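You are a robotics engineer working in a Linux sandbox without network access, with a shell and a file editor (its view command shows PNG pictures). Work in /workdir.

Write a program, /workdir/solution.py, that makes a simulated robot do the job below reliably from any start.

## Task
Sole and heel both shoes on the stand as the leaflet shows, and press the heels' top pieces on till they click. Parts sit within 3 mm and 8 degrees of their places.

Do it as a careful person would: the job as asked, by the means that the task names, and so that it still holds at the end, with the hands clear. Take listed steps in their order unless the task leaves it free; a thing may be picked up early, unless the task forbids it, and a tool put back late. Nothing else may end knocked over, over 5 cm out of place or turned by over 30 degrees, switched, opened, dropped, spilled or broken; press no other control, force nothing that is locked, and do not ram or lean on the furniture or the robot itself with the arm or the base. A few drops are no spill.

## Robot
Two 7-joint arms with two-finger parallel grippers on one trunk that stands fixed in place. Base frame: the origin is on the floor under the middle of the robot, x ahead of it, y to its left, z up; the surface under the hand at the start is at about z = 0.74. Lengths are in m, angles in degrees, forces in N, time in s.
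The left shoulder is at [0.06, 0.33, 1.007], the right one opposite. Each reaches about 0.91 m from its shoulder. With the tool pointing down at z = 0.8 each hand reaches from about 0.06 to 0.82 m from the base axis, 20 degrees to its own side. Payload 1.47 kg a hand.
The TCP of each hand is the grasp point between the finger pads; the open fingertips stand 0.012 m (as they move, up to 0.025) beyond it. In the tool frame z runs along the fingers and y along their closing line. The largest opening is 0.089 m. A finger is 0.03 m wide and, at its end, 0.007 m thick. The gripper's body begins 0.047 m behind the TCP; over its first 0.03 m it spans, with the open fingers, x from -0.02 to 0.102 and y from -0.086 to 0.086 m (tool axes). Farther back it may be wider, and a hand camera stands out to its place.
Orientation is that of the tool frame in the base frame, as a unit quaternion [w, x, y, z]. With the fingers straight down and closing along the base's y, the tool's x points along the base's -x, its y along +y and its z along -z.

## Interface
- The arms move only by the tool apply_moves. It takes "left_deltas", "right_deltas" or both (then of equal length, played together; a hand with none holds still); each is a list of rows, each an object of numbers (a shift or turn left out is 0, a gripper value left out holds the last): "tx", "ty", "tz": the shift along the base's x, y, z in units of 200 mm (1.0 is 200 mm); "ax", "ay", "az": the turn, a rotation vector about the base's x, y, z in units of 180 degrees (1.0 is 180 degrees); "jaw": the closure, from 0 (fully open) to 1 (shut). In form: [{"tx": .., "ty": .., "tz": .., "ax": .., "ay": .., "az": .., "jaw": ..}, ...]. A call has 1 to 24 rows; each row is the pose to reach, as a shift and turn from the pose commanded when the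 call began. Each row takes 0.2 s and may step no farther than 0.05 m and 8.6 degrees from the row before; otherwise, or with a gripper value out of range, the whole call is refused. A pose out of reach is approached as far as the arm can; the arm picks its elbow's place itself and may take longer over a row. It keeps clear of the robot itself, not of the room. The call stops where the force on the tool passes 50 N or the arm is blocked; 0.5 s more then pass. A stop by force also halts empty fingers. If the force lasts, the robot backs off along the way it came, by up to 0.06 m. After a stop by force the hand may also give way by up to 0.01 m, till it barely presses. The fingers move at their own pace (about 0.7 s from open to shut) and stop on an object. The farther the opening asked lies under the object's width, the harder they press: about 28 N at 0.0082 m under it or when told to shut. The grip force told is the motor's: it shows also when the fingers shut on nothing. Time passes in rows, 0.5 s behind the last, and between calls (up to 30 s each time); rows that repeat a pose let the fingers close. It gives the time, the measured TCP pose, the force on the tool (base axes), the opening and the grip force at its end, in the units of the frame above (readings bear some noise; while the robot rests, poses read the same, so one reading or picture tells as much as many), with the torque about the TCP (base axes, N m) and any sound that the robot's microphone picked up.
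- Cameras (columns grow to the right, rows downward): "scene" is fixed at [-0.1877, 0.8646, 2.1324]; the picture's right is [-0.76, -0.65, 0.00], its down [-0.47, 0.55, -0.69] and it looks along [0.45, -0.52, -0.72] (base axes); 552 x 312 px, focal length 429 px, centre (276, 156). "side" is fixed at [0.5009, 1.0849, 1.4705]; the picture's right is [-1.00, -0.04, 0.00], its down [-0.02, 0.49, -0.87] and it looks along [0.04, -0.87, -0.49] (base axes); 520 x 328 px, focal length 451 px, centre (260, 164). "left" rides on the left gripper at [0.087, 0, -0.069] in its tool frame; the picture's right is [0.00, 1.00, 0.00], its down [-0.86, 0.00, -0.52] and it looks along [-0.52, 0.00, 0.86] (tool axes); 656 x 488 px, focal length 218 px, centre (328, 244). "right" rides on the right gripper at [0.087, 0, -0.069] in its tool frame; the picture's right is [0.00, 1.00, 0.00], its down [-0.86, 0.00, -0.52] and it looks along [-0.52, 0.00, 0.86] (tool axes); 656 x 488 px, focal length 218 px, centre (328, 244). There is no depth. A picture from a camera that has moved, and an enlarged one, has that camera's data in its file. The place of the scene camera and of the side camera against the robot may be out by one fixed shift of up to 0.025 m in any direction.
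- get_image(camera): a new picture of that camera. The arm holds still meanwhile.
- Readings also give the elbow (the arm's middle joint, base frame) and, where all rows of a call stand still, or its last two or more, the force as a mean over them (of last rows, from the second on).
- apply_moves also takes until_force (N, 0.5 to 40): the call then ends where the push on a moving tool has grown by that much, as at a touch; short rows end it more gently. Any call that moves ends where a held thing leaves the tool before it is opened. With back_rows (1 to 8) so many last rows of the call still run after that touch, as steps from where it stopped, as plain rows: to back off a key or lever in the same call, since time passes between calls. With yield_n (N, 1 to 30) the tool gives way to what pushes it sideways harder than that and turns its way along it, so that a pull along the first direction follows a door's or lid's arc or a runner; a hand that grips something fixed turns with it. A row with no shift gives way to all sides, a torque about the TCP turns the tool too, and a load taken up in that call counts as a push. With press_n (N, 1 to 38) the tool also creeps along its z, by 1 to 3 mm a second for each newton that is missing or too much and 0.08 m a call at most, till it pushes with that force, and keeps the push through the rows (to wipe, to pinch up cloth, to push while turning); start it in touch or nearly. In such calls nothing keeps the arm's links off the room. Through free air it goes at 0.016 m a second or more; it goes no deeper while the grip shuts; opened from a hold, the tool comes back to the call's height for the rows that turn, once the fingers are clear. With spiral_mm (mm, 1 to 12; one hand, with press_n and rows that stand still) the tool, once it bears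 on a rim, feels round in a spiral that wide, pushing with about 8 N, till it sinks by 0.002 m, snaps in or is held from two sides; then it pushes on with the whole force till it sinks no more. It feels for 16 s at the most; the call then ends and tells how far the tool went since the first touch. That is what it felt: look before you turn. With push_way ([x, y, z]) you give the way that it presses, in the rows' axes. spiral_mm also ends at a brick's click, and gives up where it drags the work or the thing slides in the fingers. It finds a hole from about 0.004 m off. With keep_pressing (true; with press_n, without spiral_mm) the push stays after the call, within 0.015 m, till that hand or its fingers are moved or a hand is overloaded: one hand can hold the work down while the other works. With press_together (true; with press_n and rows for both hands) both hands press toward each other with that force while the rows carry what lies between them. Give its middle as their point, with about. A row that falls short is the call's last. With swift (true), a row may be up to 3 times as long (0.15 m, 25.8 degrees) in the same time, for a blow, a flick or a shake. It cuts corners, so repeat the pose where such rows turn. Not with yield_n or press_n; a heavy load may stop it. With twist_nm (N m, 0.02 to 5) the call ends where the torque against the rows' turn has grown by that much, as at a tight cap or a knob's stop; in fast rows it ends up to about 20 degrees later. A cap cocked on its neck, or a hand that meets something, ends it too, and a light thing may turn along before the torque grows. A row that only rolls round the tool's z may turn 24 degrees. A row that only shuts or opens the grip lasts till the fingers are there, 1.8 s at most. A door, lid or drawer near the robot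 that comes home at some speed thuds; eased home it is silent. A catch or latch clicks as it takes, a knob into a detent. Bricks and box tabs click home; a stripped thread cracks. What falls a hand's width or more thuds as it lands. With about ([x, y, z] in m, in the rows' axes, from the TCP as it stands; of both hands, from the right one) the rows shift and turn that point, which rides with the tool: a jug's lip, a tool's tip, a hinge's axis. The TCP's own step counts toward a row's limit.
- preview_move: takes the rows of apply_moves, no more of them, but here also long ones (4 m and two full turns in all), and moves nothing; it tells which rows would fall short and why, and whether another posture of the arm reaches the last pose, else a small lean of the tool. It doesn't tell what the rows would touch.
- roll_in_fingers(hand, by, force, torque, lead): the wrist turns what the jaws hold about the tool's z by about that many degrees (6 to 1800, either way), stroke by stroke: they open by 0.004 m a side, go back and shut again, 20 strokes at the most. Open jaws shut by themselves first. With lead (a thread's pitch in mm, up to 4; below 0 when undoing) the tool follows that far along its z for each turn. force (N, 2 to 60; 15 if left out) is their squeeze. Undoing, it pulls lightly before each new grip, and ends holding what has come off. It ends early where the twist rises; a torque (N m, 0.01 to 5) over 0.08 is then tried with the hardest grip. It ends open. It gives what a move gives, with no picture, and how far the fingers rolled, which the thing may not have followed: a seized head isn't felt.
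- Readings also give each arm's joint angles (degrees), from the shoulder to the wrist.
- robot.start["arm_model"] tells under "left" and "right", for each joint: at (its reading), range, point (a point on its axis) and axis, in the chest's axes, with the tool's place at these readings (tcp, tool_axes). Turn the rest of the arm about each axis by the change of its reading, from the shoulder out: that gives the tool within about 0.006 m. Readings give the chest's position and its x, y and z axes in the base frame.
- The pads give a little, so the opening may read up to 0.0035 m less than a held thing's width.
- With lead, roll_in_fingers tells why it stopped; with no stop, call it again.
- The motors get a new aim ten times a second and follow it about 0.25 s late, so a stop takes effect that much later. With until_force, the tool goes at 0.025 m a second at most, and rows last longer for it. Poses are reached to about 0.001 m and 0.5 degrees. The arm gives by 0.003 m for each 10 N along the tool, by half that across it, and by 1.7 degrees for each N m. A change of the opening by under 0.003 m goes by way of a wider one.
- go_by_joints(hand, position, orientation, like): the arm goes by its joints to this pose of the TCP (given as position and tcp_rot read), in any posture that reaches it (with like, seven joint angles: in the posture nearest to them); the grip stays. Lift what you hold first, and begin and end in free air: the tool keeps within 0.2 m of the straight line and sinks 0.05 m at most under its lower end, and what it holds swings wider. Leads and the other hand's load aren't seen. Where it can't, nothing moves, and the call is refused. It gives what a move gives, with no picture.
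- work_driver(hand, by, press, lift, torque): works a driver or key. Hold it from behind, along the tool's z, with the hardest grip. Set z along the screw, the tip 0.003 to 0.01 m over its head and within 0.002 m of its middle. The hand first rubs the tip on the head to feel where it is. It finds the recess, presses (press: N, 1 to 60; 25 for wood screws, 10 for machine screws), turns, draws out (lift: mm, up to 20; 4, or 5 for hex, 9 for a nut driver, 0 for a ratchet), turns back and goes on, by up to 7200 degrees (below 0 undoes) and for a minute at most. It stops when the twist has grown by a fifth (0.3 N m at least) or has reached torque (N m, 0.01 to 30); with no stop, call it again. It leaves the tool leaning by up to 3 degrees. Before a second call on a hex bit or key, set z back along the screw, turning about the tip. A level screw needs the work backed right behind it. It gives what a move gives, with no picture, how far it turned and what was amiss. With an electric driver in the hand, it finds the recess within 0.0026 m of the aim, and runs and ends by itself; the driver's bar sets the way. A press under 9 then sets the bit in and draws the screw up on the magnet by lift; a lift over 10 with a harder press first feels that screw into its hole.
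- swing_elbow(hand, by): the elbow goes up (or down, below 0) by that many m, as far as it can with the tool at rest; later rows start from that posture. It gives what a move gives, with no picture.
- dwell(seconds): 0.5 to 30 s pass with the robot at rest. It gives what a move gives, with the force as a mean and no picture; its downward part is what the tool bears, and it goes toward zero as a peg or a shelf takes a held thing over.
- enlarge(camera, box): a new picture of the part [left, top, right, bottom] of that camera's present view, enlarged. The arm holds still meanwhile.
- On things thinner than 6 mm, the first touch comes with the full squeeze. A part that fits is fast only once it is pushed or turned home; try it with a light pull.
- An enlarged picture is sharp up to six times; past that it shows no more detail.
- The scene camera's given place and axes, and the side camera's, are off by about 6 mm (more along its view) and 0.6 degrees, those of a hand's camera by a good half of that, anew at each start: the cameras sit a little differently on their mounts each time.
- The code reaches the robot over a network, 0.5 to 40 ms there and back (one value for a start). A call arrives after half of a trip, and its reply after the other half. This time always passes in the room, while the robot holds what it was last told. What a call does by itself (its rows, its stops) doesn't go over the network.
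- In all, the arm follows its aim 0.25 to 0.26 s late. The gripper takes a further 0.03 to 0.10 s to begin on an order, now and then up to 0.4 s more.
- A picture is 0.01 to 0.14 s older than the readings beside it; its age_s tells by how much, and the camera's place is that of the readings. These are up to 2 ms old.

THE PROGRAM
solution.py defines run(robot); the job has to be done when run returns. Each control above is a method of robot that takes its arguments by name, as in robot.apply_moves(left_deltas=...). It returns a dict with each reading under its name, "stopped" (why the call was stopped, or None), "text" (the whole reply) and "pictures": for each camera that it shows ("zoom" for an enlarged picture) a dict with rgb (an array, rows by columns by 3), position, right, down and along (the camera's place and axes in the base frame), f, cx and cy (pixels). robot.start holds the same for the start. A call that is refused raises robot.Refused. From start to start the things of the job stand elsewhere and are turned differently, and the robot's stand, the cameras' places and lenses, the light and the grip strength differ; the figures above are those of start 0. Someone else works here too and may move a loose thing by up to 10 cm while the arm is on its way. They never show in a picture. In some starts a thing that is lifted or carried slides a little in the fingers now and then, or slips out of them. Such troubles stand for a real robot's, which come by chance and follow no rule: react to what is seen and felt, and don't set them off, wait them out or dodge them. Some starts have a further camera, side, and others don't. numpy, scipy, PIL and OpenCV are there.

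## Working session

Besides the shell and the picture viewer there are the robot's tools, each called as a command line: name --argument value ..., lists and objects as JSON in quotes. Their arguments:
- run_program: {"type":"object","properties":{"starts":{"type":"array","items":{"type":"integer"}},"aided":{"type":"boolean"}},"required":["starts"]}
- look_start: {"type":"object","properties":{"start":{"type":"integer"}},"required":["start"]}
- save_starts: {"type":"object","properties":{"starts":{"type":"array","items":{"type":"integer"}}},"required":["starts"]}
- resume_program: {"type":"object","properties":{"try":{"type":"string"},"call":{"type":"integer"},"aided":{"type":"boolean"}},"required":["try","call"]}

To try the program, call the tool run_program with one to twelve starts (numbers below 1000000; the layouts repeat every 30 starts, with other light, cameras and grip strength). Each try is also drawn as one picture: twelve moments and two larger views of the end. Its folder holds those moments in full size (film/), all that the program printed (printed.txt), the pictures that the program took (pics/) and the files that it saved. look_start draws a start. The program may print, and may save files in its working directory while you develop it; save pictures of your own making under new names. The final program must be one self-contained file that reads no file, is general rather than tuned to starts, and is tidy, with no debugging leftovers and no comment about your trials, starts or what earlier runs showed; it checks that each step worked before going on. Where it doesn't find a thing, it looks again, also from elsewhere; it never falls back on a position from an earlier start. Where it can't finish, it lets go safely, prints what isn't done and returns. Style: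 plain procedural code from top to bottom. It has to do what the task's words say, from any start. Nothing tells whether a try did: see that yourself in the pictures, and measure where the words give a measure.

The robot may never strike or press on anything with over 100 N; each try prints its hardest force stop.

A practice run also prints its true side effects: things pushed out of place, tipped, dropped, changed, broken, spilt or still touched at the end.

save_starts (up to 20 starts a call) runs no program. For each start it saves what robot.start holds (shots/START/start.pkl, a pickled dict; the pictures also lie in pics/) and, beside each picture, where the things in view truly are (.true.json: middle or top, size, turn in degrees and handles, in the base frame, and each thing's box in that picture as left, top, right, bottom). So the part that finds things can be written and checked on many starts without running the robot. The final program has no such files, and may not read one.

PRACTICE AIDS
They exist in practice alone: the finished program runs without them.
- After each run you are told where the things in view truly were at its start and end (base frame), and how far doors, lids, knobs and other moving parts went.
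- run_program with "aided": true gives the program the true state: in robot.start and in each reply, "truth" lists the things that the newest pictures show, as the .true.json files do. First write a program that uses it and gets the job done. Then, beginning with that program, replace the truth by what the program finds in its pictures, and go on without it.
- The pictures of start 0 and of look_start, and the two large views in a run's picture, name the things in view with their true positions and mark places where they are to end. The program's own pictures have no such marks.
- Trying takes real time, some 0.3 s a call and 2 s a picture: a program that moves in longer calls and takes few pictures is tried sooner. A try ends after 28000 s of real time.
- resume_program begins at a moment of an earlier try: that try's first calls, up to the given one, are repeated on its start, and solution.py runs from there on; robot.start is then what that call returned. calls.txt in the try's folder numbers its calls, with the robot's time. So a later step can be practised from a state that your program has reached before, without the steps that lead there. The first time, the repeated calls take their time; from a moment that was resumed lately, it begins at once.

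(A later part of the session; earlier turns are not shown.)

```bash
cd /workdir; wc -l src/*.py; cat src/b_robot.py
```

```text
  386 src/a_vision.py
  468 src/b_robot.py
   23 src/x_test.py
   59 src/z_dev.py
  936 total


# ---------------------------------------------------------------- moving

def command(arm, control, **arguments):
    reply = getattr(arm["robot"], control)(**arguments)
    arm["reading"].update(reply)
    return reply


def play(arm, rows, **options):
    return command(arm, "apply_moves", **{arm["hand"] + "_deltas": rows}, **options)


def read(arm, name):
    return arm["reading"][arm["hand"] + "_" + name]


def tool_of(arm):
    w, x, y, z = read(arm, "tcp_rot")
    tool = pose(read(arm, "position"))
    tool[:3, :3] = Rotation.from_quat([x, y, z, w]).as_matrix()
    return tool


def pointing(position, yaw=0.0, lean=0.0):
    """The tool pointing down with its camera ahead; lean swings the fingertips forward."""
    return pose(position, yaw, -lean, 180)


def stretch(arm, tool):
    """The distance from the shoulder to the wrist at this pose of the tool."""
    wrist = tool[:3, 3] - 0.247 * tool[:3, 2] - arm["shoulder"]
    along = wrist @ tool[:3, 2]
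    return np.hypot(along, np.sqrt(wrist @ wrist - along ** 2) - 0.076)


def within_reach(arm, tool):
    while stretch(arm, tool) > EASY_STRETCH:
        way = arm["shoulder"][:2] - tool[:2, 3]
        tool = shifted(tool, *(0.004 * way / np.linalg.norm(way)))
    return tool


def jaw_for(opening):
    return float(np.clip(1 - opening / FULL_OPENING, 0, 1))


def row_for(shift, turn=(0, 0, 0)):
    return dict(zip(("tx", "ty", "tz", "ax", "ay", "az"), np.r_[np.divide(shift, 0.2), np.divide(turn, 180)].tolist()))


def move(arm, goal, opening=None, speed=0.15, rest=1, force=None):
    """One straight move, then rest rows of standing still; with force it ends at a touch.

    Rows count from the commanded pose, which arm["aim"] follows. Gives why it was stopped, or None.
    """
    start = arm["aim"]
    shift = goal[:3, 3] - start[:3, 3]
    turn = Rotation.from_matrix(goal[:3, :3] @ start[:3, :3].T).as_rotvec(degrees=True)
    if np.linalg.norm(turn) > 110 or np.linalg.norm(shift) > 0.6:
        middle = nudged(start, difference(start, goal) / 2)
        return move(arm, middle, opening, speed, 0) or move(arm, goal, opening, speed, rest)
    count = int(min(max(np.linalg.norm(shift) / (0.2 * speed), np.linalg.norm(turn) / 5.5) + 2, 21))
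    shares = np.arange(1, count + 1) / count
    shares = np.r_[shares if force else shares ** 2 * (3 - 2 * shares), np.ones(rest)]
    rows = [row_for(share * shift, share * turn) for share in shares]
    if opening is not None:
        rows[0]["jaw"] = jaw_for(opening)
    stopped = play(arm, rows, **({"until_force": force} if force else {}))["stopped"]
    if stopped:
        left = np.clip((goal - tool_of(arm))[:3, 3] @ shift / (shift @ shift + 1e-12), 0, 1)
        goal = nudged(goal, left * difference(goal, start))
    error = difference(goal, tool_of(arm))
    strayed = np.linalg.norm(error[:3]) > 0.004 or np.linalg.norm(error[3:]) > np.radians(2)
    arm["aim"] = nudged(goal, error * (1 if strayed or (stopped and not force) else 0.3))
    return stopped


def rise(arm, height, opening=None):
    return move(arm, shifted(arm["aim"], z=height), opening, speed=0.05)


def settle(arm, goal, tolerance):
    """Comes down on the goal anew till the tool is this near it along x, y and z (mm)."""
    for attempt in range(5):
        if attempt:
            move(arm, shifted(goal, z=0.004), speed=0.05, rest=0)
        stopped = move(arm, goal, speed=0.012, force=5)
        error = (tool_of(arm) - goal)[:3, 3] / MM
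        note("  settle", error, bool(stopped), read(arm, "contact_force"))
        if (np.abs(error) < tolerance).all() or (stopped and attempt > 1):
            break
    return np.linalg.norm(error) < 3


def set_fingers(arm, opening):
    play(arm, [{"jaw": jaw_for(opening)}] * 2)


def travel(arm, goal, opening=None):
    """Goes to the goal by way of a height at which the hand and its load clear the heel pins."""
    start = arm["aim"]
    if np.abs(difference(start, goal)).max() < 0.005:
        return None
    height = arm["shoe"][2, 3] + PIN_HEIGHT + 0.06
    stops = [goal]
    if np.linalg.norm(goal[:2, 3] - start[:2, 3]) > 0.04:
        stops = [within_reach(arm, shifted(end, z=height - end[2, 3])) for end in (start, goal)
                 if end[2, 3] < height - 0.005] + stops
    for stop in stops:
        stopped = move(arm, stop, opening, rest=3 if stop is goal else 0)
        if stopped:
            return stopped
        opening = None
    return None


def turn_camera_ahead(arm):
    """Rolls the hand so that its camera is on the far side, where the wrist joint has most room."""
    sense = np.sign(arm["robot"].start["arm_model"][arm["hand"]]["axis"][6][2])
    turn = min(-yaw_of(tool_of(arm)) + np.array([-360, 0, 360]),
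               key=lambda angle: abs(read(arm, "joint angles")[6] + sense * angle))
    count = int(abs(turn) / 18) + 1
    play(arm, [row_for((0, 0, 0), (0, 0, turn * (i + 1) / count)) for i in range(count)])
    arm["aim"] = tool_of(arm)


def tuck_elbow(arm):
    """Brings the elbow back over the shoulder if it has swung out toward the wall."""
    if arm["side"] * (read(arm, "elbow")[1] - arm["shoulder"][1]) > 0.03:
        try:
            command(arm, "swing_elbow", hand=arm["hand"], by=0.3)
        except arm["robot"].Refused:
            pass


def stand_off(arm, spot=TRAY_LOOKOUTS[0]):
    """Goes to look over the table from a spot given from the shoe: ahead, and to the hand's own side."""
    position = arm["shoe"][:3, 3] + (spot[0], spot[1] * arm["side"], 0.18)
    travel(arm, within_reach(arm, pointing(position, lean=20)), FULL_OPENING)
    tuck_elbow(arm)


def fingertips_on(arm, spot, opening=0.0):
    """The tool's pose with its fingertips on a spot, leaning no more than its reach asks."""
    for lean in range(0, 36, 5):
        offset = np.array([0.015 if lean else 0, 0, -fingertip_reach(opening), 0, 0, 0])
        tool = nudged(spot @ pointing((0, 0, 0), lean=lean), offset)
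        if stretch(arm, shifted(tool, z=0.05)) < EASY_STRETCH:
            break
    return tool


def touch(arm, tool, opening=0.0):
    """Lowers the fingertips gently till they meet something within a few mm of this pose."""
    return (not travel(arm, shifted(tool, z=0.035), opening) and not move(arm, shifted(tool, z=0.007), speed=0.05)
            and bool(move(arm, shifted(tool, z=-0.007), speed=0.005, force=3)))


# ---------------------------------------------------------------- looking

def look(arm, points=None, margin=0.0):
    """A picture from the hand's camera, enlarged round the given points if there are any."""
    hand, whole = arm["hand"], arm["robot"].start["pictures"][arm["hand"]]
    if points is None:
        picture = command(arm, "get_image", camera=hand)["pictures"][hand]
    else:
        size = np.array(whole["rgb"].shape[1::-1])
        view = {"camera": tool_of(arm) @ arm["camera"], "f": whole["f"], "centre": (whole["cx"], whole["cy"])}
        pixels, depth = project(view, arm["mount"], points)
        border = (margin * whole["f"] / depth)[:, None]
        low, high = (pixels - border).min(0).clip(0, size), (pixels + border).max(0).clip(0, size)
        half = size * np.clip(((high - low) / size).max(), 0.2, 0.95) / 2
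        middle = np.clip((low + high) / 2, half, size - half)
        box = np.round(np.r_[middle - half, middle + half]).astype(int).tolist()
        picture = command(arm, "enlarge", camera=hand, box=box)["pictures"]["zoom"]
    return make_view(picture, arm["camera"], read(arm, "grip_width"))


def look_at(arm, shape, placed, margin):
    return look(arm, carry(placed, shape["rim"]), margin)


def is_coloured_as(arm, view, shape, placed):
    _, tints = face_tints(view, arm["mount"], shape, placed)
    return tints is not None and colour_misfit(np.median(tints, axis=0), shape["name"]) < 1.1


def search(arm, view, shape, heights, centre, radius):
    """The pose of the thing as this picture shows it, or None."""
    for height in heights:
        found = []
        for guess, _ in candidates(view, arm["mount"], shape, height, centre, radius):
            placed, _, (share,) = fit([view], arm["mount"], shape, guess, (6, 4, 3, 2, 1, 1),
                                      leeway=(20, 20, 6, 2, 2, 20))
            if share > 0.6 and is_coloured_as(arm, view, shape, placed):
                found.append((share, placed))
        if found:
            return max(found, key=lambda item: item[0])[1]
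    return None


def best_fit(arm, view, shape, starts, leeway):
    fits = [fit([view], arm["mount"], shape, start, (5, 4, 3, 2, 1.5, 1, 0.7), leeway) for start in starts]
    placed, _, (share,) = max(fits, key=lambda result: result[2])
    return placed, share


def measure(arm, shape, guess, margin):
    """The exact pose of a part that lies near the guess, or None if the picture doesn't bear it out."""
    view = look_at(arm, shape, guess, margin)
    level = pose(guess[:3, 3], yaw_of(guess))
    placed, share = best_fit(arm, view, shape, [level], (20, 20, 10, 0.05, 0.05, 30))
    if share < 0.9:
        starts = [guess] + [level @ pose(pitch=a, roll=b) for a, b in ((15, 0), (-15, 0), (0, 15), (0, -15))]
        tilted, tilted_share = best_fit(arm, view, shape, starts, (20, 20, 20, 15, 15, 30))
        if tilted_share > share + 0.1:
            placed, share = tilted, tilted_share
    note("measure", placed, share)
    return placed if share > 0.6 and is_coloured_as(arm, view, shape, placed) else None


def find_shoe(arm):
    """Finds this hand's shoe, and the camera's true place on the hand from several views of it."""
    shoe = arm["shapes"]["shoe"]
    for spot in SHOE_LOOKOUTS:
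        stand_off(arm, spot)
        placed = search(arm, look(arm), shoe, arm["shoe"][2, 3] + np.array([0, 0.02, -0.02]), arm["shoe"][:2, 3], 0.25)
        if placed is None:
            continue
        placed, views = pose(placed[:3, 3], yaw_of(placed)), []
        for x, height, yaw, lean in CALIBRATION_VIEWS:
            move(arm, within_reach(arm, placed @ pointing((x, 0, height), yaw, lean)), rest=3)
            views.append(look_at(arm, shoe, placed, 0.015))
            tuck_elbow(arm)
        placed, mount, shares = fit(views, arm["mount"], shoe, placed, (8, 8, 5, 3, 2, 1),
                                    (20, 20, 20, 0.03, 0.03, 30), calibrate=True)
        note("first", placed, np.round(mount[:3] / MM, 2), np.round(np.degrees(mount[3:]), 2), np.round(shares, 2))
        # Pictures leave the height least sure, so it is felt on the floor of the recess.
        tool = fingertips_on(arm, placed @ pose((0.13, 0, -RECESS_DEPTH)))
        if sorted(shares)[1] > 0.55 and touch(arm, tool):
            placed = shifted(placed, z=(tool_of(arm) - tool)[2, 3])
            arm["shoe"], arm["mount"], shares = fit(views, mount, shoe, placed, (2, 1, 1, 0.7),
                                                    (20, 20, 0.01, 0.03, 0.03, 30), calibrate=True)
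            note("shoe", arm["shoe"], np.round(arm["mount"][:3] / MM, 2), np.round(np.degrees(arm["mount"][3:]), 2), np.round(shares, 2))
            return True
    return False


def find_part(arm, shape, near=None):
    """Looks for a part: from where the hand is, then over the table from several places."""
    heights = arm["shoe"][2, 3] - SHOE_HEIGHT + shape["thickness"] + np.array([0.012, 0.0])
    if near is not None:
        placed = search(arm, look(arm), shape, heights, near[:2, 3], 0.13)
        if placed is not None:
            return placed
    for spot in TRAY_LOOKOUTS:
        stand_off(arm, spot)
        placed = search(arm, look(arm), shape, heights, arm["shoe"][:2, 3] + (0.03, 0.3 * arm["side"]), 0.3)
        if placed is not None:
            return placed
    return None


# ---------------------------------------------------------------- picking

def width_of(shape):
    return np.ptp(shape["rim"][np.abs(shape["rim"][:, 0]) < 0.015, 1])


def grip_on(shape, lean):
    """The tool's pose in the part's frame."""
    slant = np.sin(np.radians(lean))
    tips = pointing((0.025 * slant, 0, 0.015 * abs(slant) - GRIP_DEPTHS.get(shape["name"], 0.009)), lean=lean)
    return nudged(tips, np.array([0, 0, -fingertip_reach(width_of(shape)), 0, 0, 0]))


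def lowest_fingertip(tool, opening):
    reach = fingertip_reach(opening)
    return carry(tool, np.array([(x, y * opening, reach) for x in (-0.015, 0.015) for y in (-0.5, 0.5)]))[:, 2].min()


def choose_lean(arm, shape, placed):
    """Far parts are taken with the hand leaning back, for reach and to keep off the leaflet."""
    seat = arm["shoe"] @ shape["seat"]
    least = np.interp(np.linalg.norm(placed[:2, 3] - arm["shoulder"][:2]), (0.52, 0.62), (0, 18))
    leans = np.arange(least * np.cos(np.radians(yaw_of(placed))), 31, 2.0)
    needs = [max(stretch(arm, shifted(place @ grip_on(shape, lean), z=0.04)) for place in (placed, seat))
             for lean in leans]
    return leans[np.argmin(np.maximum(needs, EASY_STRETCH))]


def upright(arm, shape, placed):
    """The shank is the same from both ends: take the end that points the shoe's way."""
    if shape["name"] == "shank" and placed[:3, 0] @ arm["shoe"][:3, 0] < 0:
        return placed @ pose(yaw=180)
    return placed


def pick(arm, shape, placed):
    """Takes up the part that was seen at this pose. Gives its pose in the tool's frame, or None."""
    placed = upright(arm, shape, pose(placed[:3, 3], yaw_of(placed)))
    grip, width = grip_on(shape, choose_lean(arm, shape, placed)), width_of(shape)
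    if travel(arm, within_reach(arm, shifted(placed @ grip, z=0.08)), width + 0.012):
        return None
    placed = measure(arm, shape, placed, 0.015)
    if placed is None or move(arm, shifted(placed @ grip, z=0.03), rest=3):
        return None
    placed = measure(arm, shape, placed, 0.008)
    if placed is None or move(arm, shifted(placed @ grip, z=0.012), speed=0.05):
        return None
    arrived = settle(arm, placed @ grip, (2, 2, 0.6 if shape["name"] in STEPS[:2] else 1.2))
    if arrived:
        set_fingers(arm, 0)
    held = np.linalg.inv(tool_of(arm)) @ placed
    note("grip", width, read(arm, "grip_width"), read(arm, "finger_force"), read(arm, "contact_force"), read(arm, "joint angles"))
    if not arrived or abs(read(arm, "grip_width") - width) > 0.005:
        set_fingers(arm, width + 0.012)
        held = None
    rise(arm, 0.03)
    return held


def see_in_hand(arm, shape, held):
    """Measures how the part sits in the fingers. Gives None if it isn't seen there."""
    tool = tool_of(arm)
    view = look_at(arm, shape, tool @ held, 0.012)
    placed, share = best_fit(arm, view, shape, [tool @ held], (8, 5, 4, 3, 5, 8))
    change = difference(tool @ held, placed)
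    note("in hand", np.round(change[:3] / MM, 2), np.round(np.degrees(change[3:]), 2), share, read(arm, "grip_width"), placed)
    return np.linalg.inv(tool) @ placed if share > 0.6 else None


# ---------------------------------------------------------------- placing

def entry_heights(shape):
    """How far over its seat the part's underside meets the pins, the pegs or the welt."""
    underside = shape["seat"][2, 3] - shape["thickness"]
    tips = {"shank": [PEG_HEIGHT], "cork filler": [0.0], "outsole": [PIN_HEIGHT, PEG_HEIGHT]}
    return [tip - underside for tip in tips.get(shape["name"], [PIN_HEIGHT])]


def lower(arm, shape, goal):
    """Lowers the held part over its pins or into its recess. Tells whether it went in."""
    last = max(arm["shoe"][2, 3] + 0.0005 - lowest_fingertip(goal, width_of(shape)), -0.001)
    for entry in entry_heights(shape):
        move(arm, shifted(goal, z=entry + 0.004), speed=0.02, force=8)
        if shape["name"] == "cork filler":
            return settle(arm, shifted(goal, z=last), (0.9, 0.5, 0.7))
        for attempt in range(3):
            if attempt:
                move(arm, shifted(goal, z=entry + 0.004), speed=0.03)
            stopped = move(arm, shifted(goal, z=max(entry - 0.007, last)), speed=0.006, force=6)
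            note("  enter", bool(stopped), (tool_of(arm) - goal)[:3, 3] / MM, read(arm, "contact_force"))
            if not stopped or (tool_of(arm) - goal)[2, 3] < entry - 0.0025:
                break
        else:
            return False
    if entry - 0.007 > last:
        stopped = move(arm, shifted(goal, z=last), speed=0.015, force=10)
        note("  set", bool(stopped), (tool_of(arm) - goal)[:3, 3] / MM, read(arm, "contact_force"))
    return True


def place(arm, shape, held):
    seat = arm["shoe"] @ shape["seat"]
    for _ in range(3):
        stopped = travel(arm, shifted(seat @ np.linalg.inv(held), z=entry_heights(shape)[0] + 0.015))
        note("travel", stopped, read(arm, "joint angles"))
        held = see_in_hand(arm, shape, held)
        if held is None:
            return False
        if lower(arm, shape, seat @ np.linalg.inv(held)):
            set_fingers(arm, width_of(shape) + 0.012)
            return True
    return False


def inspect(arm, shape):
    """The pose of the part on the shoe, or None if it isn't seen there."""
    seat = arm["shoe"] @ shape["seat"]
    travel(arm, shifted(fingertips_on(arm, seat), z=max(0.04, PIN_HEIGHT + 0.015 - shape["seat"][2, 3])))
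    set_fingers(arm, FULL_OPENING)
    placed = measure(arm, shape, seat, 0.012)
    if placed is not None:
        change = difference(seat, placed)
        note("check", np.round(change[:3] / MM, 2), np.round(np.degrees(change[3:]), 2))
    return placed


def is_seated(arm, shape, placed):
    seat = arm["shoe"] @ shape["seat"]
    errors = carry(placed, shape["rim"]) - carry(seat, shape["rim"])
    return np.linalg.norm((placed - seat)[:2, 3]) < 0.0025 and np.abs(errors[:, 2]).max() < 0.002


def ease_in(arm, shape, placed):
    """Presses lightly on a part that hangs, and works it toward its seat in small circles."""
    seat = arm["shoe"] @ shape["seat"]
    opening = 0.0 if shape["name"] in STEPS[:3] else 0.02
    spot = pose(carry(placed, np.array([0.01 * (shape["name"] == "cork filler"), 0, 0])), yaw_of(seat))
    if touch(arm, fingertips_on(arm, spot, opening), opening):
        way = np.r_[(seat - placed)[:2, 3], 0]
        rows = [row_for(way * min(i / 4, 1) + 0.0015 * np.sin(np.pi * i / 20) * np.array([np.cos(i), np.sin(i), 0]))
                for i in range(1, 21)]
        play(arm, rows, press_n=5, push_way=[0, 0, -1])
        note("eased", (tool_of(arm) - fingertips_on(arm, spot, opening))[:3, 3] / MM, read(arm, "contact_force"))
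        arm["aim"] = tool_of(arm)
    rise(arm, 0.02)


def press(arm, shape):
    tool = fingertips_on(arm, arm["shoe"] @ shape["seat"])
    note("touch", touch(arm, shifted(tool, z=0.002)), (tool_of(arm) - tool)[:3, 3] / MM)
    for force in (10, 18, 26, 34):
        reply = play(arm, [{}] * 6, press_n=force, push_way=[0, 0, -1])
        note("press", force, (tool_of(arm) - tool)[:3, 3] / MM, read(arm, "contact_force"), sorted(reply))
    arm["aim"] = tool_of(arm)
    rise(arm, 0.03)


def make_arm(robot, hand, reading):
    start = robot.start
    arm = {"robot": robot, "reading": reading, "hand": hand, "side": 1 if hand == "left" else -1,
           "shapes": make_shapes(hand), "mount": np.zeros(6), "shoe": pose((0.57, 0, TABLE_Z + SHOE_HEIGHT)),
           "shoulder": np.add(start["chest position"], start["arm_model"][hand]["point"][0])}
    arm["aim"] = tool_of(arm)
    arm["camera"] = np.linalg.inv(arm["aim"]) @ camera_of(start["pictures"][hand])
    return arm


def run(robot):
    reading = dict(robot.start)
    arms = [make_arm(robot, hand, reading) for hand in HANDS]
    for arm in arms:
        turn_camera_ahead(arm)
    stand_off(arms[1])
    for arm in arms:
        if not find_shoe(arm):
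            return
        stand_off(arm)
    for name in STEPS:
        for arm in arms:
            shape = arm["shapes"][name]
            note("=====", arm["hand"], name)
            placed = None
            for _ in range(3):
                placed = find_part(arm, shape, placed)
                if placed is None:
                    return
                note("found", placed)
                held = pick(arm, shape, placed)
                if held is not None:
                    break
            if held is None or not place(arm, shape, held):
                return
            rise(arm, 0.02)
            placed = inspect(arm, shape)
            if name == "top piece":
                press(arm, shape)
                inspect(arm, shape)
            else:
                for _ in range(2):
                    if placed is not None and not is_seated(arm, shape, placed):
                        ease_in(arm, shape, placed)
                        placed = inspect(arm, shape)
            stand_off(arm)
```

```bash
cd /workdir; cat src/a_vision.py; cat src/z_dev.py
```

```text
"""Sole and heel two shoes: shank, cork filler, outsole, four heel lifts and a top piece on each.

Each hand works on the shoe and the tray of its own side. Things are found by fitting their
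outlines to the hand camera's pictures. Poses are 4 x 4 matrices; lengths are in m, angles in
degrees. A thing's frame lies in its top face, with x toward the toe and z up.
"""
import cv2
import numpy as np
from scipy.interpolate import CubicSpline
from scipy.spatial import cKDTree
from scipy.spatial.transform import Rotation

MM = 0.001
HANDS = ("left", "right")
STEPS = ("shank", "cork filler", "outsole", "cream lift", "brown lift", "orange lift", "red lift",
         "top piece")

# The right shoe in mm, from the middle between its heel pins; the left one is its mirror image.
SOLE = [(-36.8, 0.0), (-34.6, -11.4), (-25.2, -23.1), (-13.0, -28.9), (1.0, -30.9), (21.0, -29.5),
        (43.0, -26.4), (63.0, -24.7), (81.0, -27.8), (98.9, -34.1), (117.0, -40.7), (135.0, -44.3),
        (151.0, -42.6), (169.3, -36.7), (187.9, -26.6), (200.7, -15.9), (205.9, -7.9), (207.0, -1.2),
        (204.3, 6.3), (195.5, 15.9), (179.6, 26.9), (161.2, 35.9), (143.0, 41.6), (125.0, 43.7),
        (106.9, 41.7), (84.9, 37.7), (60.9, 33.9), (35.0, 32.2), (9.0, 31.6), (-11.0, 29.2),
        (-25.2, 23.1), (-34.3, 12.0)]
PINS = [(-12.0, 0.0), (12.0, 0.0)]
PEGS = [(45.0, 4.0), (99.0, 4.0)]
HOLE_RADIUS = 3.1
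PIN_HEIGHT = 0.050
PEG_HEIGHT = 0.007
RECESS_DEPTH = 0.006
SHOE_HEIGHT = 0.131
TABLE_Z = 0.74

FULL_OPENING = 0.089
EASY_STRETCH = 0.62
# How far the fingertips reach below a part's top face; the cork has to enter its recess before them.
GRIP_DEPTHS = {"shank": 0.0055, "cork filler": 0.0042, "outsole": 0.008}
# Places to look from, given from the shoe: ahead, and toward the hand's own side.
SHOE_LOOKOUTS = ((-0.05, 0.15), (-0.02, 0.03), (-0.12, 0.10))
TRAY_LOOKOUTS = ((-0.05, 0.27), (-0.18, 0.22), (0.05, 0.30), (-0.05, 0.12))
# Views of the shoe that calibrate a camera: the tool's x and height over the shoe, its yaw and lean.
CALIBRATION_VIEWS = ((-0.04, 0.19, 0, 20), (0.0, 0.11, 50, 15), (-0.02, 0.10, 0, 3), (0.0, 0.11, -50, 15),
                     (0.05, 0.09, 0, 15), (0.125, 0.07, 0, 20))

# Colours of the top faces as log(red / green), log(blue / green), and their usual brightness.
COLOURS = {"shoe": (0.45, -0.58, 0.0), "shank": (-0.27, 0.36, -0.3), "cork filler": (0.32, -0.66, 0.1),
           "outsole": (0.10, -0.03, -0.7), "cream lift": (0.09, -0.28, 0.5),
           "brown lift": (0.38, -0.20, -0.6), "orange lift": (0.58, -0.85, 0.1),
           "red lift": (0.90, -0.08, -0.4), "top piece": (0.03, -0.02, -0.8)}


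# ---------------------------------------------------------------- poses

def pose(position=(0, 0, 0), yaw=0.0, pitch=0.0, roll=0.0):
    matrix = np.eye(4)
    matrix[:3, :3] = Rotation.from_euler("ZYX", [yaw, pitch, roll], degrees=True).as_matrix()
    matrix[:3, 3] = position
    return matrix


def nudged(matrix, change):
    """The pose shifted by change[:3] and turned by change[3:] (radians), both in its own axes."""
    step = np.eye(4)
    step[:3, :3] = Rotation.from_rotvec(change[3:]).as_matrix()
    step[:3, 3] = change[:3]
    return matrix @ step


def difference(first, second):
    """The change that nudged() needs to get from the first pose to the second."""
    step = np.linalg.inv(first) @ second
    return np.r_[step[:3, 3], Rotation.from_matrix(step[:3, :3]).as_rotvec()]


def shifted(matrix, x=0.0, y=0.0, z=0.0):
    return pose((x, y, z)) @ matrix


def carry(matrix, points):
    return points @ matrix[:3, :3].T + matrix[:3, 3]


def yaw_of(matrix):
    return np.degrees(np.arctan2(matrix[1, 0], matrix[0, 0]))


def slope_of(matrix):
    return np.degrees(np.arccos(np.clip(matrix[2, 2], -1, 1)))


# ---------------------------------------------------------------- shapes

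def arc(x, y, radius, start, end):
    angles = np.radians(np.linspace(start, end, 60))
    return np.c_[x + radius * np.cos(angles), y + radius * np.sin(angles)]


def walk(polygon, step):
    """Evenly spaced points round an anticlockwise polygon, with outward normals; corners left out."""
    ring = np.vstack([polygon, polygon[:1]])
    length = np.r_[0, np.cumsum(np.linalg.norm(np.diff(ring, axis=0), axis=1))]
    places = np.linspace(0, length[-1], int(length[-1] / step), endpoint=False)
    before, points, after = (np.c_[tuple(np.interp((places + d) % length[-1], length, c) for c in ring.T)]
                             for d in (-0.8, 0, 0.8))
    chord = after - before
    span = np.linalg.norm(chord, axis=1)
    smooth = span > 1.58
    return points[smooth], (np.c_[chord[:, 1], -chord[:, 0]] / span[:, None])[smooth]


def sole_outline(inset=0.0, rear=-np.inf):
    """The sole's outline, drawn in by inset and cut off square at x = rear."""
    knots = np.array(SOLE + SOLE[:1])
    length = np.r_[0, np.cumsum(np.linalg.norm(np.diff(knots, axis=0), axis=1))]
    rim = CubicSpline(length, knots, bc_type="periodic")(np.arange(0, length[-1], 0.2))
    points, normals = walk(rim, 0.2)
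    points = points - inset * normals
    return points[(cKDTree(rim).query(points)[0] > inset - 0.02) & (points[:, 0] >= rear)]


def heel_outline(layer):
    radius, rear = 30.0 - 1.25 * layer, -35.4 + 1.75 * layer
    return np.vstack([[(27.0, -radius), (27.0, radius)], arc(rear + radius, 0, radius, 90, 270)])


def shank_outline():
    return np.vstack([arc(104.5, 5, 6.5, 0, 90), arc(39.5, 5, 6.5, 90, 180),
                      arc(39.5, 3, 6.5, 180, 270), arc(104.5, 3, 6.5, 270, 360)])


def make_shape(name, hand, outline, openings, grip, top, thickness):
    """A flat thing. Its frame lies at the grip point, which is seated at the height top (all mm)."""
    def local(points, origin=grip):
        return np.c_[(points - origin) * (1, -1 if hand == "left" else 1), np.zeros(len(points))]

    def within(polygon, points):
        ring = polygon.astype(np.float32)
        return np.array([cv2.pointPolygonTest(ring, (float(x), float(y)), True) for x, y in points])

    step = 3.0 if np.ptp(outline[:, 0]) > 100 else 1.5
    loops = [walk(outline, step)]
    for opening in openings:
        points, normals = walk(opening, min(step, np.ptp(opening[:, 0]) / 4))
        loops.append((points, -normals))
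    grid = np.mgrid[-40:210:step * 2, -45:45:step * 1.5].reshape(2, -1).T
    grid = grid[within(outline, grid) > 2.5]
    for opening in openings:
        grid = grid[within(opening, grid) < -2.5]
    rim = local(loops[0][0]) * MM
    return {"name": name, "rim": rim, "thickness": thickness * MM,
            "points": local(np.vstack([loop[0] for loop in loops])) * MM,
            "normals": local(np.vstack([loop[1] for loop in loops]), 0),
            "face": local(grid) * MM,
            "seat": pose((local(np.array([grip]), 0)[0] + (0, 0, top)) * MM)}


def make_shapes(hand):
    def holes(centres):
        return [arc(x, y, HOLE_RADIUS, 0, 354) for x, y in centres]

    table = [("shoe", sole_outline(), [sole_outline(14.65, 30.2)], (0, 0), 0, 6),
             ("shank", shank_outline(), holes(PEGS), (72, 4), 0, 6),
             ("cork filler", sole_outline(15.85, 114.2), [], (134, 0), 0, 6),
             ("outsole", sole_outline(), holes(PINS + PEGS), (58, 4.4), 8, 8),
             ("top piece", heel_outline(4), [], (2, 0), 53, 9)]
    table += [(name, heel_outline(layer), holes(PINS), (2, 0), 17 + 9 * layer, 9)
              for layer, name in enumerate(STEPS[3:7])]
    return {row[0]: make_shape(row[0], hand, *row[1:]) for row in table}


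# ---------------------------------------------------------------- pictures

def fingertip_reach(opening):
    """How far the fingertips stand beyond the TCP; they swing forward as they close."""
    return np.sqrt(0.055 ** 2 - (opening / 2 - 0.009) ** 2) - 0.030


def camera_of(picture):
    camera = np.eye(4)
    axes = np.column_stack([picture["right"], picture["down"], picture["along"]])
    camera[:3, :3] = Rotation.from_matrix(axes).as_matrix()
    camera[:3, 3] = picture["position"]
    return camera


def make_view(picture, camera_on_tool, opening):
    camera = camera_of(picture)
    return {"image": cv2.GaussianBlur(np.asarray(picture["rgb"], np.float32), (0, 0), 0.8),
            "camera": camera, "f": picture["f"], "centre": np.array([picture["cx"], picture["cy"]]) - 0.5,
            "tool": camera @ np.linalg.inv(camera_on_tool), "opening": opening}


def project(view, mount, points):
    """Pixels and depths of points, for a camera that sits off its given place by mount."""
    seen = carry(np.linalg.inv(nudged(view["camera"], mount)), points)
    depth = np.maximum(seen[..., 2], 1e-3)
    return view["centre"] + view["f"] * seen[..., :2] / depth[..., None], depth


def in_sight(view, mount, points):
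    """Which points are in the picture and not hidden by the hand's own fingers or body."""
    pixels, _ = project(view, mount, points)
    clear = ((pixels > 4) & (pixels < np.array(view["image"].shape[1::-1]) - 5)).all(-1)
    to_tool = np.linalg.inv(view["tool"])
    eye = (to_tool @ nudged(view["camera"], mount))[:3, 3]
    rays = carry(to_tool, points) - eye + 1e-12
    half, tip = view["opening"] / 2, fingertip_reach(view["opening"])
    boxes = [((-0.04, -0.09, -0.10), (0.04, 0.09, -0.050))]
    for side in (1, -1):
        boxes += [((-0.016, side * (half - MM), tip - 0.045), (0.016, side * (half + 0.011), tip + MM)),
                  ((-0.016, side * (half - MM), -0.06), (0.016, side * (half + 0.035), tip - 0.035))]
    for corner, opposite in boxes:
        first, second = (corner - eye) / rays, (opposite - eye) / rays
        enter, leave = np.minimum(first, second).max(-1), np.maximum(first, second).min(-1)
        clear &= (enter > leave) | (enter > 1) | (leave < 0)
    return clear


def sample(image, pixels):
    pixels = np.atleast_3d(pixels.T).T.astype(np.float32)
    return cv2.remap(image, pixels[..., 0], pixels[..., 1], cv2.INTER_LINEAR, borderMode=cv2.BORDER_REPLICATE)


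def tint(rgb):
    """log(red / green), log(blue / green) and log(brightness)."""
    logs = np.log(rgb + 8.0)
    return np.stack([logs[..., 0] - logs[..., 1], logs[..., 2] - logs[..., 1],
                     np.log(rgb.mean(-1) + 8.0) - np.log(110.0)], -1)


def face_tints(view, mount, shape, placed):
    """The points of the top face that are in sight, and their tints."""
    points = shape["face"][in_sight(view, mount, carry(placed, shape["face"]))]
    if len(points) < 5:
        return None, None
    return points, tint(sample(view["image"], project(view, mount, carry(placed, points))[0])).reshape(-1, 3)


def colour_misfit(tints, name):
    """About 1 at the limit of what light and camera can make of this thing's colour."""
    return np.linalg.norm((tints - COLOURS[name]) / (0.22, 0.28, 0.9), axis=-1)


# ---------------------------------------------------------------- fitting outlines

def find_edges(view, mount, shape, placed, reach):
    """Looks across the outline, as far as reach, for the edge of the thing's top face.

    Gives the outline's points that are in sight, the edge's pixel and normal at each of them,
    the metres per pixel there, and a weight that is 0 where no edge was seen.
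    """
    face, tints = face_tints(view, mount, shape, placed)
    shown = in_sight(view, mount, carry(placed, shape["points"]))
    if face is None or shown.sum() < 10:
        return None
    points, normals = shape["points"][shown], shape["normals"][shown]
    pixels, depth = project(view, mount, carry(placed, points))
    ahead, outward = (project(view, mount, carry(placed, points + 1e-4 * way))[0] - pixels
                      for way in (np.cross((0, 0, 1), normals), normals))
    ahead /= np.linalg.norm(ahead, axis=1)[:, None] + 1e-12
    across = np.c_[ahead[:, 1], -ahead[:, 0]]
    across *= np.sign((across * outward).sum(1))[:, None]
    scale = depth / view["f"]
    span = np.maximum(reach / scale, 2.0)
    step = max(0.5, np.median(span) / 25)
    inset = int(np.ceil(max(2.5, 1.5 * view["f"] / 218, 2 * step) / step))
    count = int(np.median(span) * 1.2 / step) + inset + 2
    offsets = np.arange(-count, count + 1) * step
    lines = pixels[:, None] + offsets[None, :, None] * across[:, None]
    image = view["image"] if step < 1 else cv2.GaussianBlur(view["image"], (0, 0), 0.7 * step)
    profile = sum(sample(image, lines + d * ahead[:, None]) for d in (-1.5, 0, 1.5)) / 3
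    change = np.linalg.norm(np.gradient(profile, axis=1), axis=2)
    behind, beyond = np.roll(profile, inset, axis=1), np.roll(profile, -inset, axis=1)
    contrast = np.linalg.norm(np.log((behind + 15) / (beyond + 15)), axis=2)
    usual = np.median(tints, axis=0)
    unlike = tint(behind) - usual
    # Shadows cross the face, so the brightness may also be that of the face nearby.
    nearby = tints[cKDTree(face).query(points)[1], 2:] - usual[2]
    unlike[..., 2] -= np.clip(unlike[..., 2], np.minimum(nearby, 0), np.maximum(nearby, 0))
    alike = np.exp(-0.5 * ((unlike / (0.14, 0.18, 0.35)) ** 2).sum(2))
    steepest = cv2.dilate(change, np.ones((1, 2 * inset + 1)))
    merit = np.minimum(contrast / 0.3, 1) * (change / (steepest + 1e-6)) ** 2 * alike
    merit *= (change >= np.roll(change, 1, axis=1)) & (change > np.roll(change, -1, axis=1))
    merit[:, :inset] = merit[:, -inset:] = 0
    merit *= np.abs(offsets) < 1.2 * span[:, None]
    best = (merit * np.exp(-(offsets / span[:, None]) ** 2)).argmax(1).clip(1, 2 * count - 1)
    rows = np.arange(len(best))
    low, peak, high = (change[rows, best + d] for d in (-1, 0, 1))
    fine = np.clip(0.5 * (high - low) / np.maximum(2 * peak - low - high, 1e-6), -0.5, 0.5)
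    weight = np.where(merit[rows, best] > 0.15, merit[rows, best], 0)
    # A side wall seen as a thin strip blurs into the edge.
    foot = project(view, mount, carry(placed, points - (0, 0, shape["thickness"])))[0]
    wall = ((foot - pixels) * across).sum(1).clip(0)
    strip = np.where(wall < 2 * inset * step, wall, 0)
    weight *= np.where(wall > strip, 0.5, 1 / (1 + (strip * scale / (0.3 * MM)) ** 2))
    return points, pixels + (offsets[best] + fine * step - 0.3 * strip)[:, None] * across, across, scale, weight


def misses(view, mount, placed, edges):
    points, found, across, scale, _ = edges
    return ((project(view, mount, carry(placed, points))[0] - found) * across).sum(1) * scale


def fit(views, mount, shape, placed, reaches, leeway=(20, 20, 20, 10, 10, 30), calibrate=False):
    """Moves the pose, and with calibrate the camera's mount too, till the outline meets the edges.

    leeway is how far the first pose may be off (mm, degrees). Gives the pose, the mount and, for
    each view, the share of the outline in sight that lies on an edge.
    """
    first = placed
    units = np.tile(np.repeat([MM, np.radians(1)], 3), 2)
    sigma = np.r_[leeway, 4, 4, 4, 0.5, 0.5, 0.5] * units
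    free = 12 if calibrate else 6
    for reach in reaches:
        seen = [(view, find_edges(view, mount, shape, placed, reach * MM)) for view in views]
        seen = [(view, edges) for view, edges in seen if edges is not None]
        if not seen:
            break
        weight = np.concatenate([edges[4] for _, edges in seen])
        noise = max(0.15, reach / 4) * MM

        def errors(change):
            return np.concatenate([misses(view, mount + change[6:], nudged(placed, change[:6]), edges)
                                   for view, edges in seen])

        start = errors(np.zeros(12))
        slopes = np.column_stack([(errors(1e-5 * unit) - start) / 1e-5 for unit in np.eye(12)[:free]])
        drift, change = np.r_[difference(first, placed), mount][:free], np.zeros(12)
        for _ in range(6):
            trust = weight / (1 + ((start + slopes @ change[:free]) / noise) ** 2) / (2 * noise) ** 2
            change[:free] = -np.linalg.solve((slopes.T * trust) @ slopes + np.diag(sigma[:free] ** -2),
                                             (slopes.T * trust) @ start + drift / sigma[:free] ** 2)
        placed, mount = nudged(placed, change[:6]), mount + change[6:]
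    return placed, mount, [agreement(view, mount, shape, placed) for view in views]


def agreement(view, mount, shape, placed):
    edges = find_edges(view, mount, shape, placed, MM)
    if edges is None or len(edges[0]) < 0.35 * len(shape["points"]):
        return 0.0
    near = np.abs(misses(view, mount, placed, edges)) < np.maximum(0.4 * MM, 0.7 * edges[3])
    return float(np.mean(near & (edges[4] > 0)))


def candidates(view, mount, shape, height, centre, radius):
    """The likeliest level poses of the thing at this height, from its colour and outline."""
    cell = max(1.5 * MM, radius / 170)
    extent = np.abs(shape["rim"]).max() * 1.1
    ticks = np.arange(-radius - extent, radius + extent, cell)
    ground = np.dstack(np.meshgrid(centre[0] + ticks, centre[1] + ticks) + (np.full((len(ticks),) * 2, height),))
    clear = in_sight(view, mount, ground)
    pixels, depth = project(view, mount, ground)
    blur = max(0.4 * cell * view["f"] / np.median(depth[clear]), 0.3) if clear.any() else 1
    plan = sample(cv2.GaussianBlur(view["image"], (0, 0), blur), pixels)
    match = np.exp(-colour_misfit(tint(plan), shape["name"]) ** 4).astype(np.float32) * clear
    logs = cv2.GaussianBlur(np.log(plan + 15), (0, 0), 0.8)
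    along_y, along_x = np.gradient(logs, axis=(0, 1))
    edge = [np.linalg.norm(along_x * np.cos(a) + along_y * np.sin(a), axis=2) for a in np.arange(12) * np.pi / 12]
    strongest = np.max(edge, axis=0)
    edge = np.array([cv2.dilate(np.minimum(e / 0.15, 1) * (e / (strongest + 1e-6)) ** 6 * clear, np.ones((2, 2)))
                     for e in edge])
    probe = 13 if shape["name"] == "shoe" else 5
    allowed = (cv2.blur(match, (probe, probe)) > 0.4) & (np.abs(ticks) < radius) & (np.abs(ticks) < radius)[:, None]
    rows, columns = np.nonzero(allowed[::2, ::2])
    if not len(rows):
        return []
    spots = (rows * len(ticks) + columns) * 2
    every = max(1, len(shape["rim"]) // 60)
    rim, normals = shape["rim"][::every], shape["normals"][:len(shape["rim"]):every]
    face = shape["face"][::max(1, len(shape["face"]) // 30)]
    yaws = np.arange(-180, 180, 3 if extent > 0.1 else 6)
    scores = []
    for yaw in yaws:
        turn = pose(yaw=yaw)
        ways = carry(turn, normals)
        layer = np.round(np.arctan2(ways[:, 1], ways[:, 0]) / np.pi * 12).astype(int) % 12
        on_rim, on_face = (np.round(carry(turn, p)[:, :2] / cell).astype(int) @ (1, len(ticks)) for p in (rim, face))
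        scores.append(edge.ravel()[spots[:, None] + on_rim + layer * match.size].mean(1)
                      * match.ravel()[spots[:, None] + on_face].mean(1))
    scores, places, found = np.array(scores), ground.reshape(-1, 3)[spots], []
    while len(found) < 4 and scores.max() > 0.2:
        turn, spot = np.unravel_index(scores.argmax(), scores.shape)
        found.append((pose(places[spot], yaws[turn]), scores.max()))
        similar = np.abs((yaws - yaws[turn] + 180) % 360 - 180) < 30
        scores[np.ix_(similar, np.linalg.norm(places - places[spot], axis=1) < 0.015)] = 0
    return found


import pickle as _pickle, time as _time
_LOG = []
_STATE = {"n": 0, "t": 0}


def note(*items):
    out = []
    if isinstance(items[0], str) and items[0] == "=====":
        _STATE["part"] = items[2]
    for item in items:
        if isinstance(item, np.ndarray) and item.shape == (4, 4):
            e = Rotation.from_matrix(item[:3, :3]).as_euler("ZYX", degrees=True)
            out.append("[%.1f %.1f %.1f | %.1f %.1f %.1f]" % (*(item[:3, 3] * 1000), *e))
        elif isinstance(item, np.ndarray):
            out.append(str(np.round(item, 2).tolist()))
        elif isinstance(item, float):
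            out.append("%.4g" % item)
        else:
            out.append(str(item))
    print("#%d %.0fs" % (_STATE["n"], _STATE["t"]), *out)
    _LOG.append(("note", _STATE["n"], items))


_command, _run = command, run


def command(arm, control, **arguments):
    reply = _command(arm, control, **arguments)
    _STATE["n"] += 1
    _STATE["t"] = reply.get("time_s", _STATE["t"])
    slim = {k: v for k, v in reply.items() if k != "pictures"}
    slim["pictures"] = {c: {k: (cv2.imencode(".png", v)[1] if k == "rgb" else v) for k, v in p.items()}
                        for c, p in reply.get("pictures", {}).items()}
    _LOG.append(("call", _STATE["n"], arm["hand"], control, arguments, slim))
    if "truth" in reply and control == "enlarge":
        cam = np.array(reply["pictures"]["zoom"]["position"])
        tr = reply["truth"]
        tr = tr["things"] if isinstance(tr, dict) else tr
        key = _STATE.get("part", "xx").split()[0].replace("top", "top piece")
        tr = [t for t in tr if key in t["name"]]
        if tr:
            t = min(tr, key=lambda t: np.linalg.norm(np.array(t["centre"]) - cam))
            note("   truth", t["name"], t["centre"], t["yaw"], t["tilt"], t["foot_top_z"])
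    known = ("time_s", "left", "right", "chest")
    extra = [l for l in reply["text"].splitlines() if not l.startswith(known) and "times;" not in l and l != "taken" and "changed by as much" not in l and not l.startswith("stops so far")]
    if extra:
        note("TEXT", extra)
    return reply


def run(robot):
    _LOG.append(("cams", {h: make_arm(robot, h, dict(robot.start))["camera"] for h in HANDS}))
    try:
        _run(robot)
    finally:
        _pickle.dump(_LOG, open("log.pkl", "wb"))
        print("cpu", _time.process_time())
```

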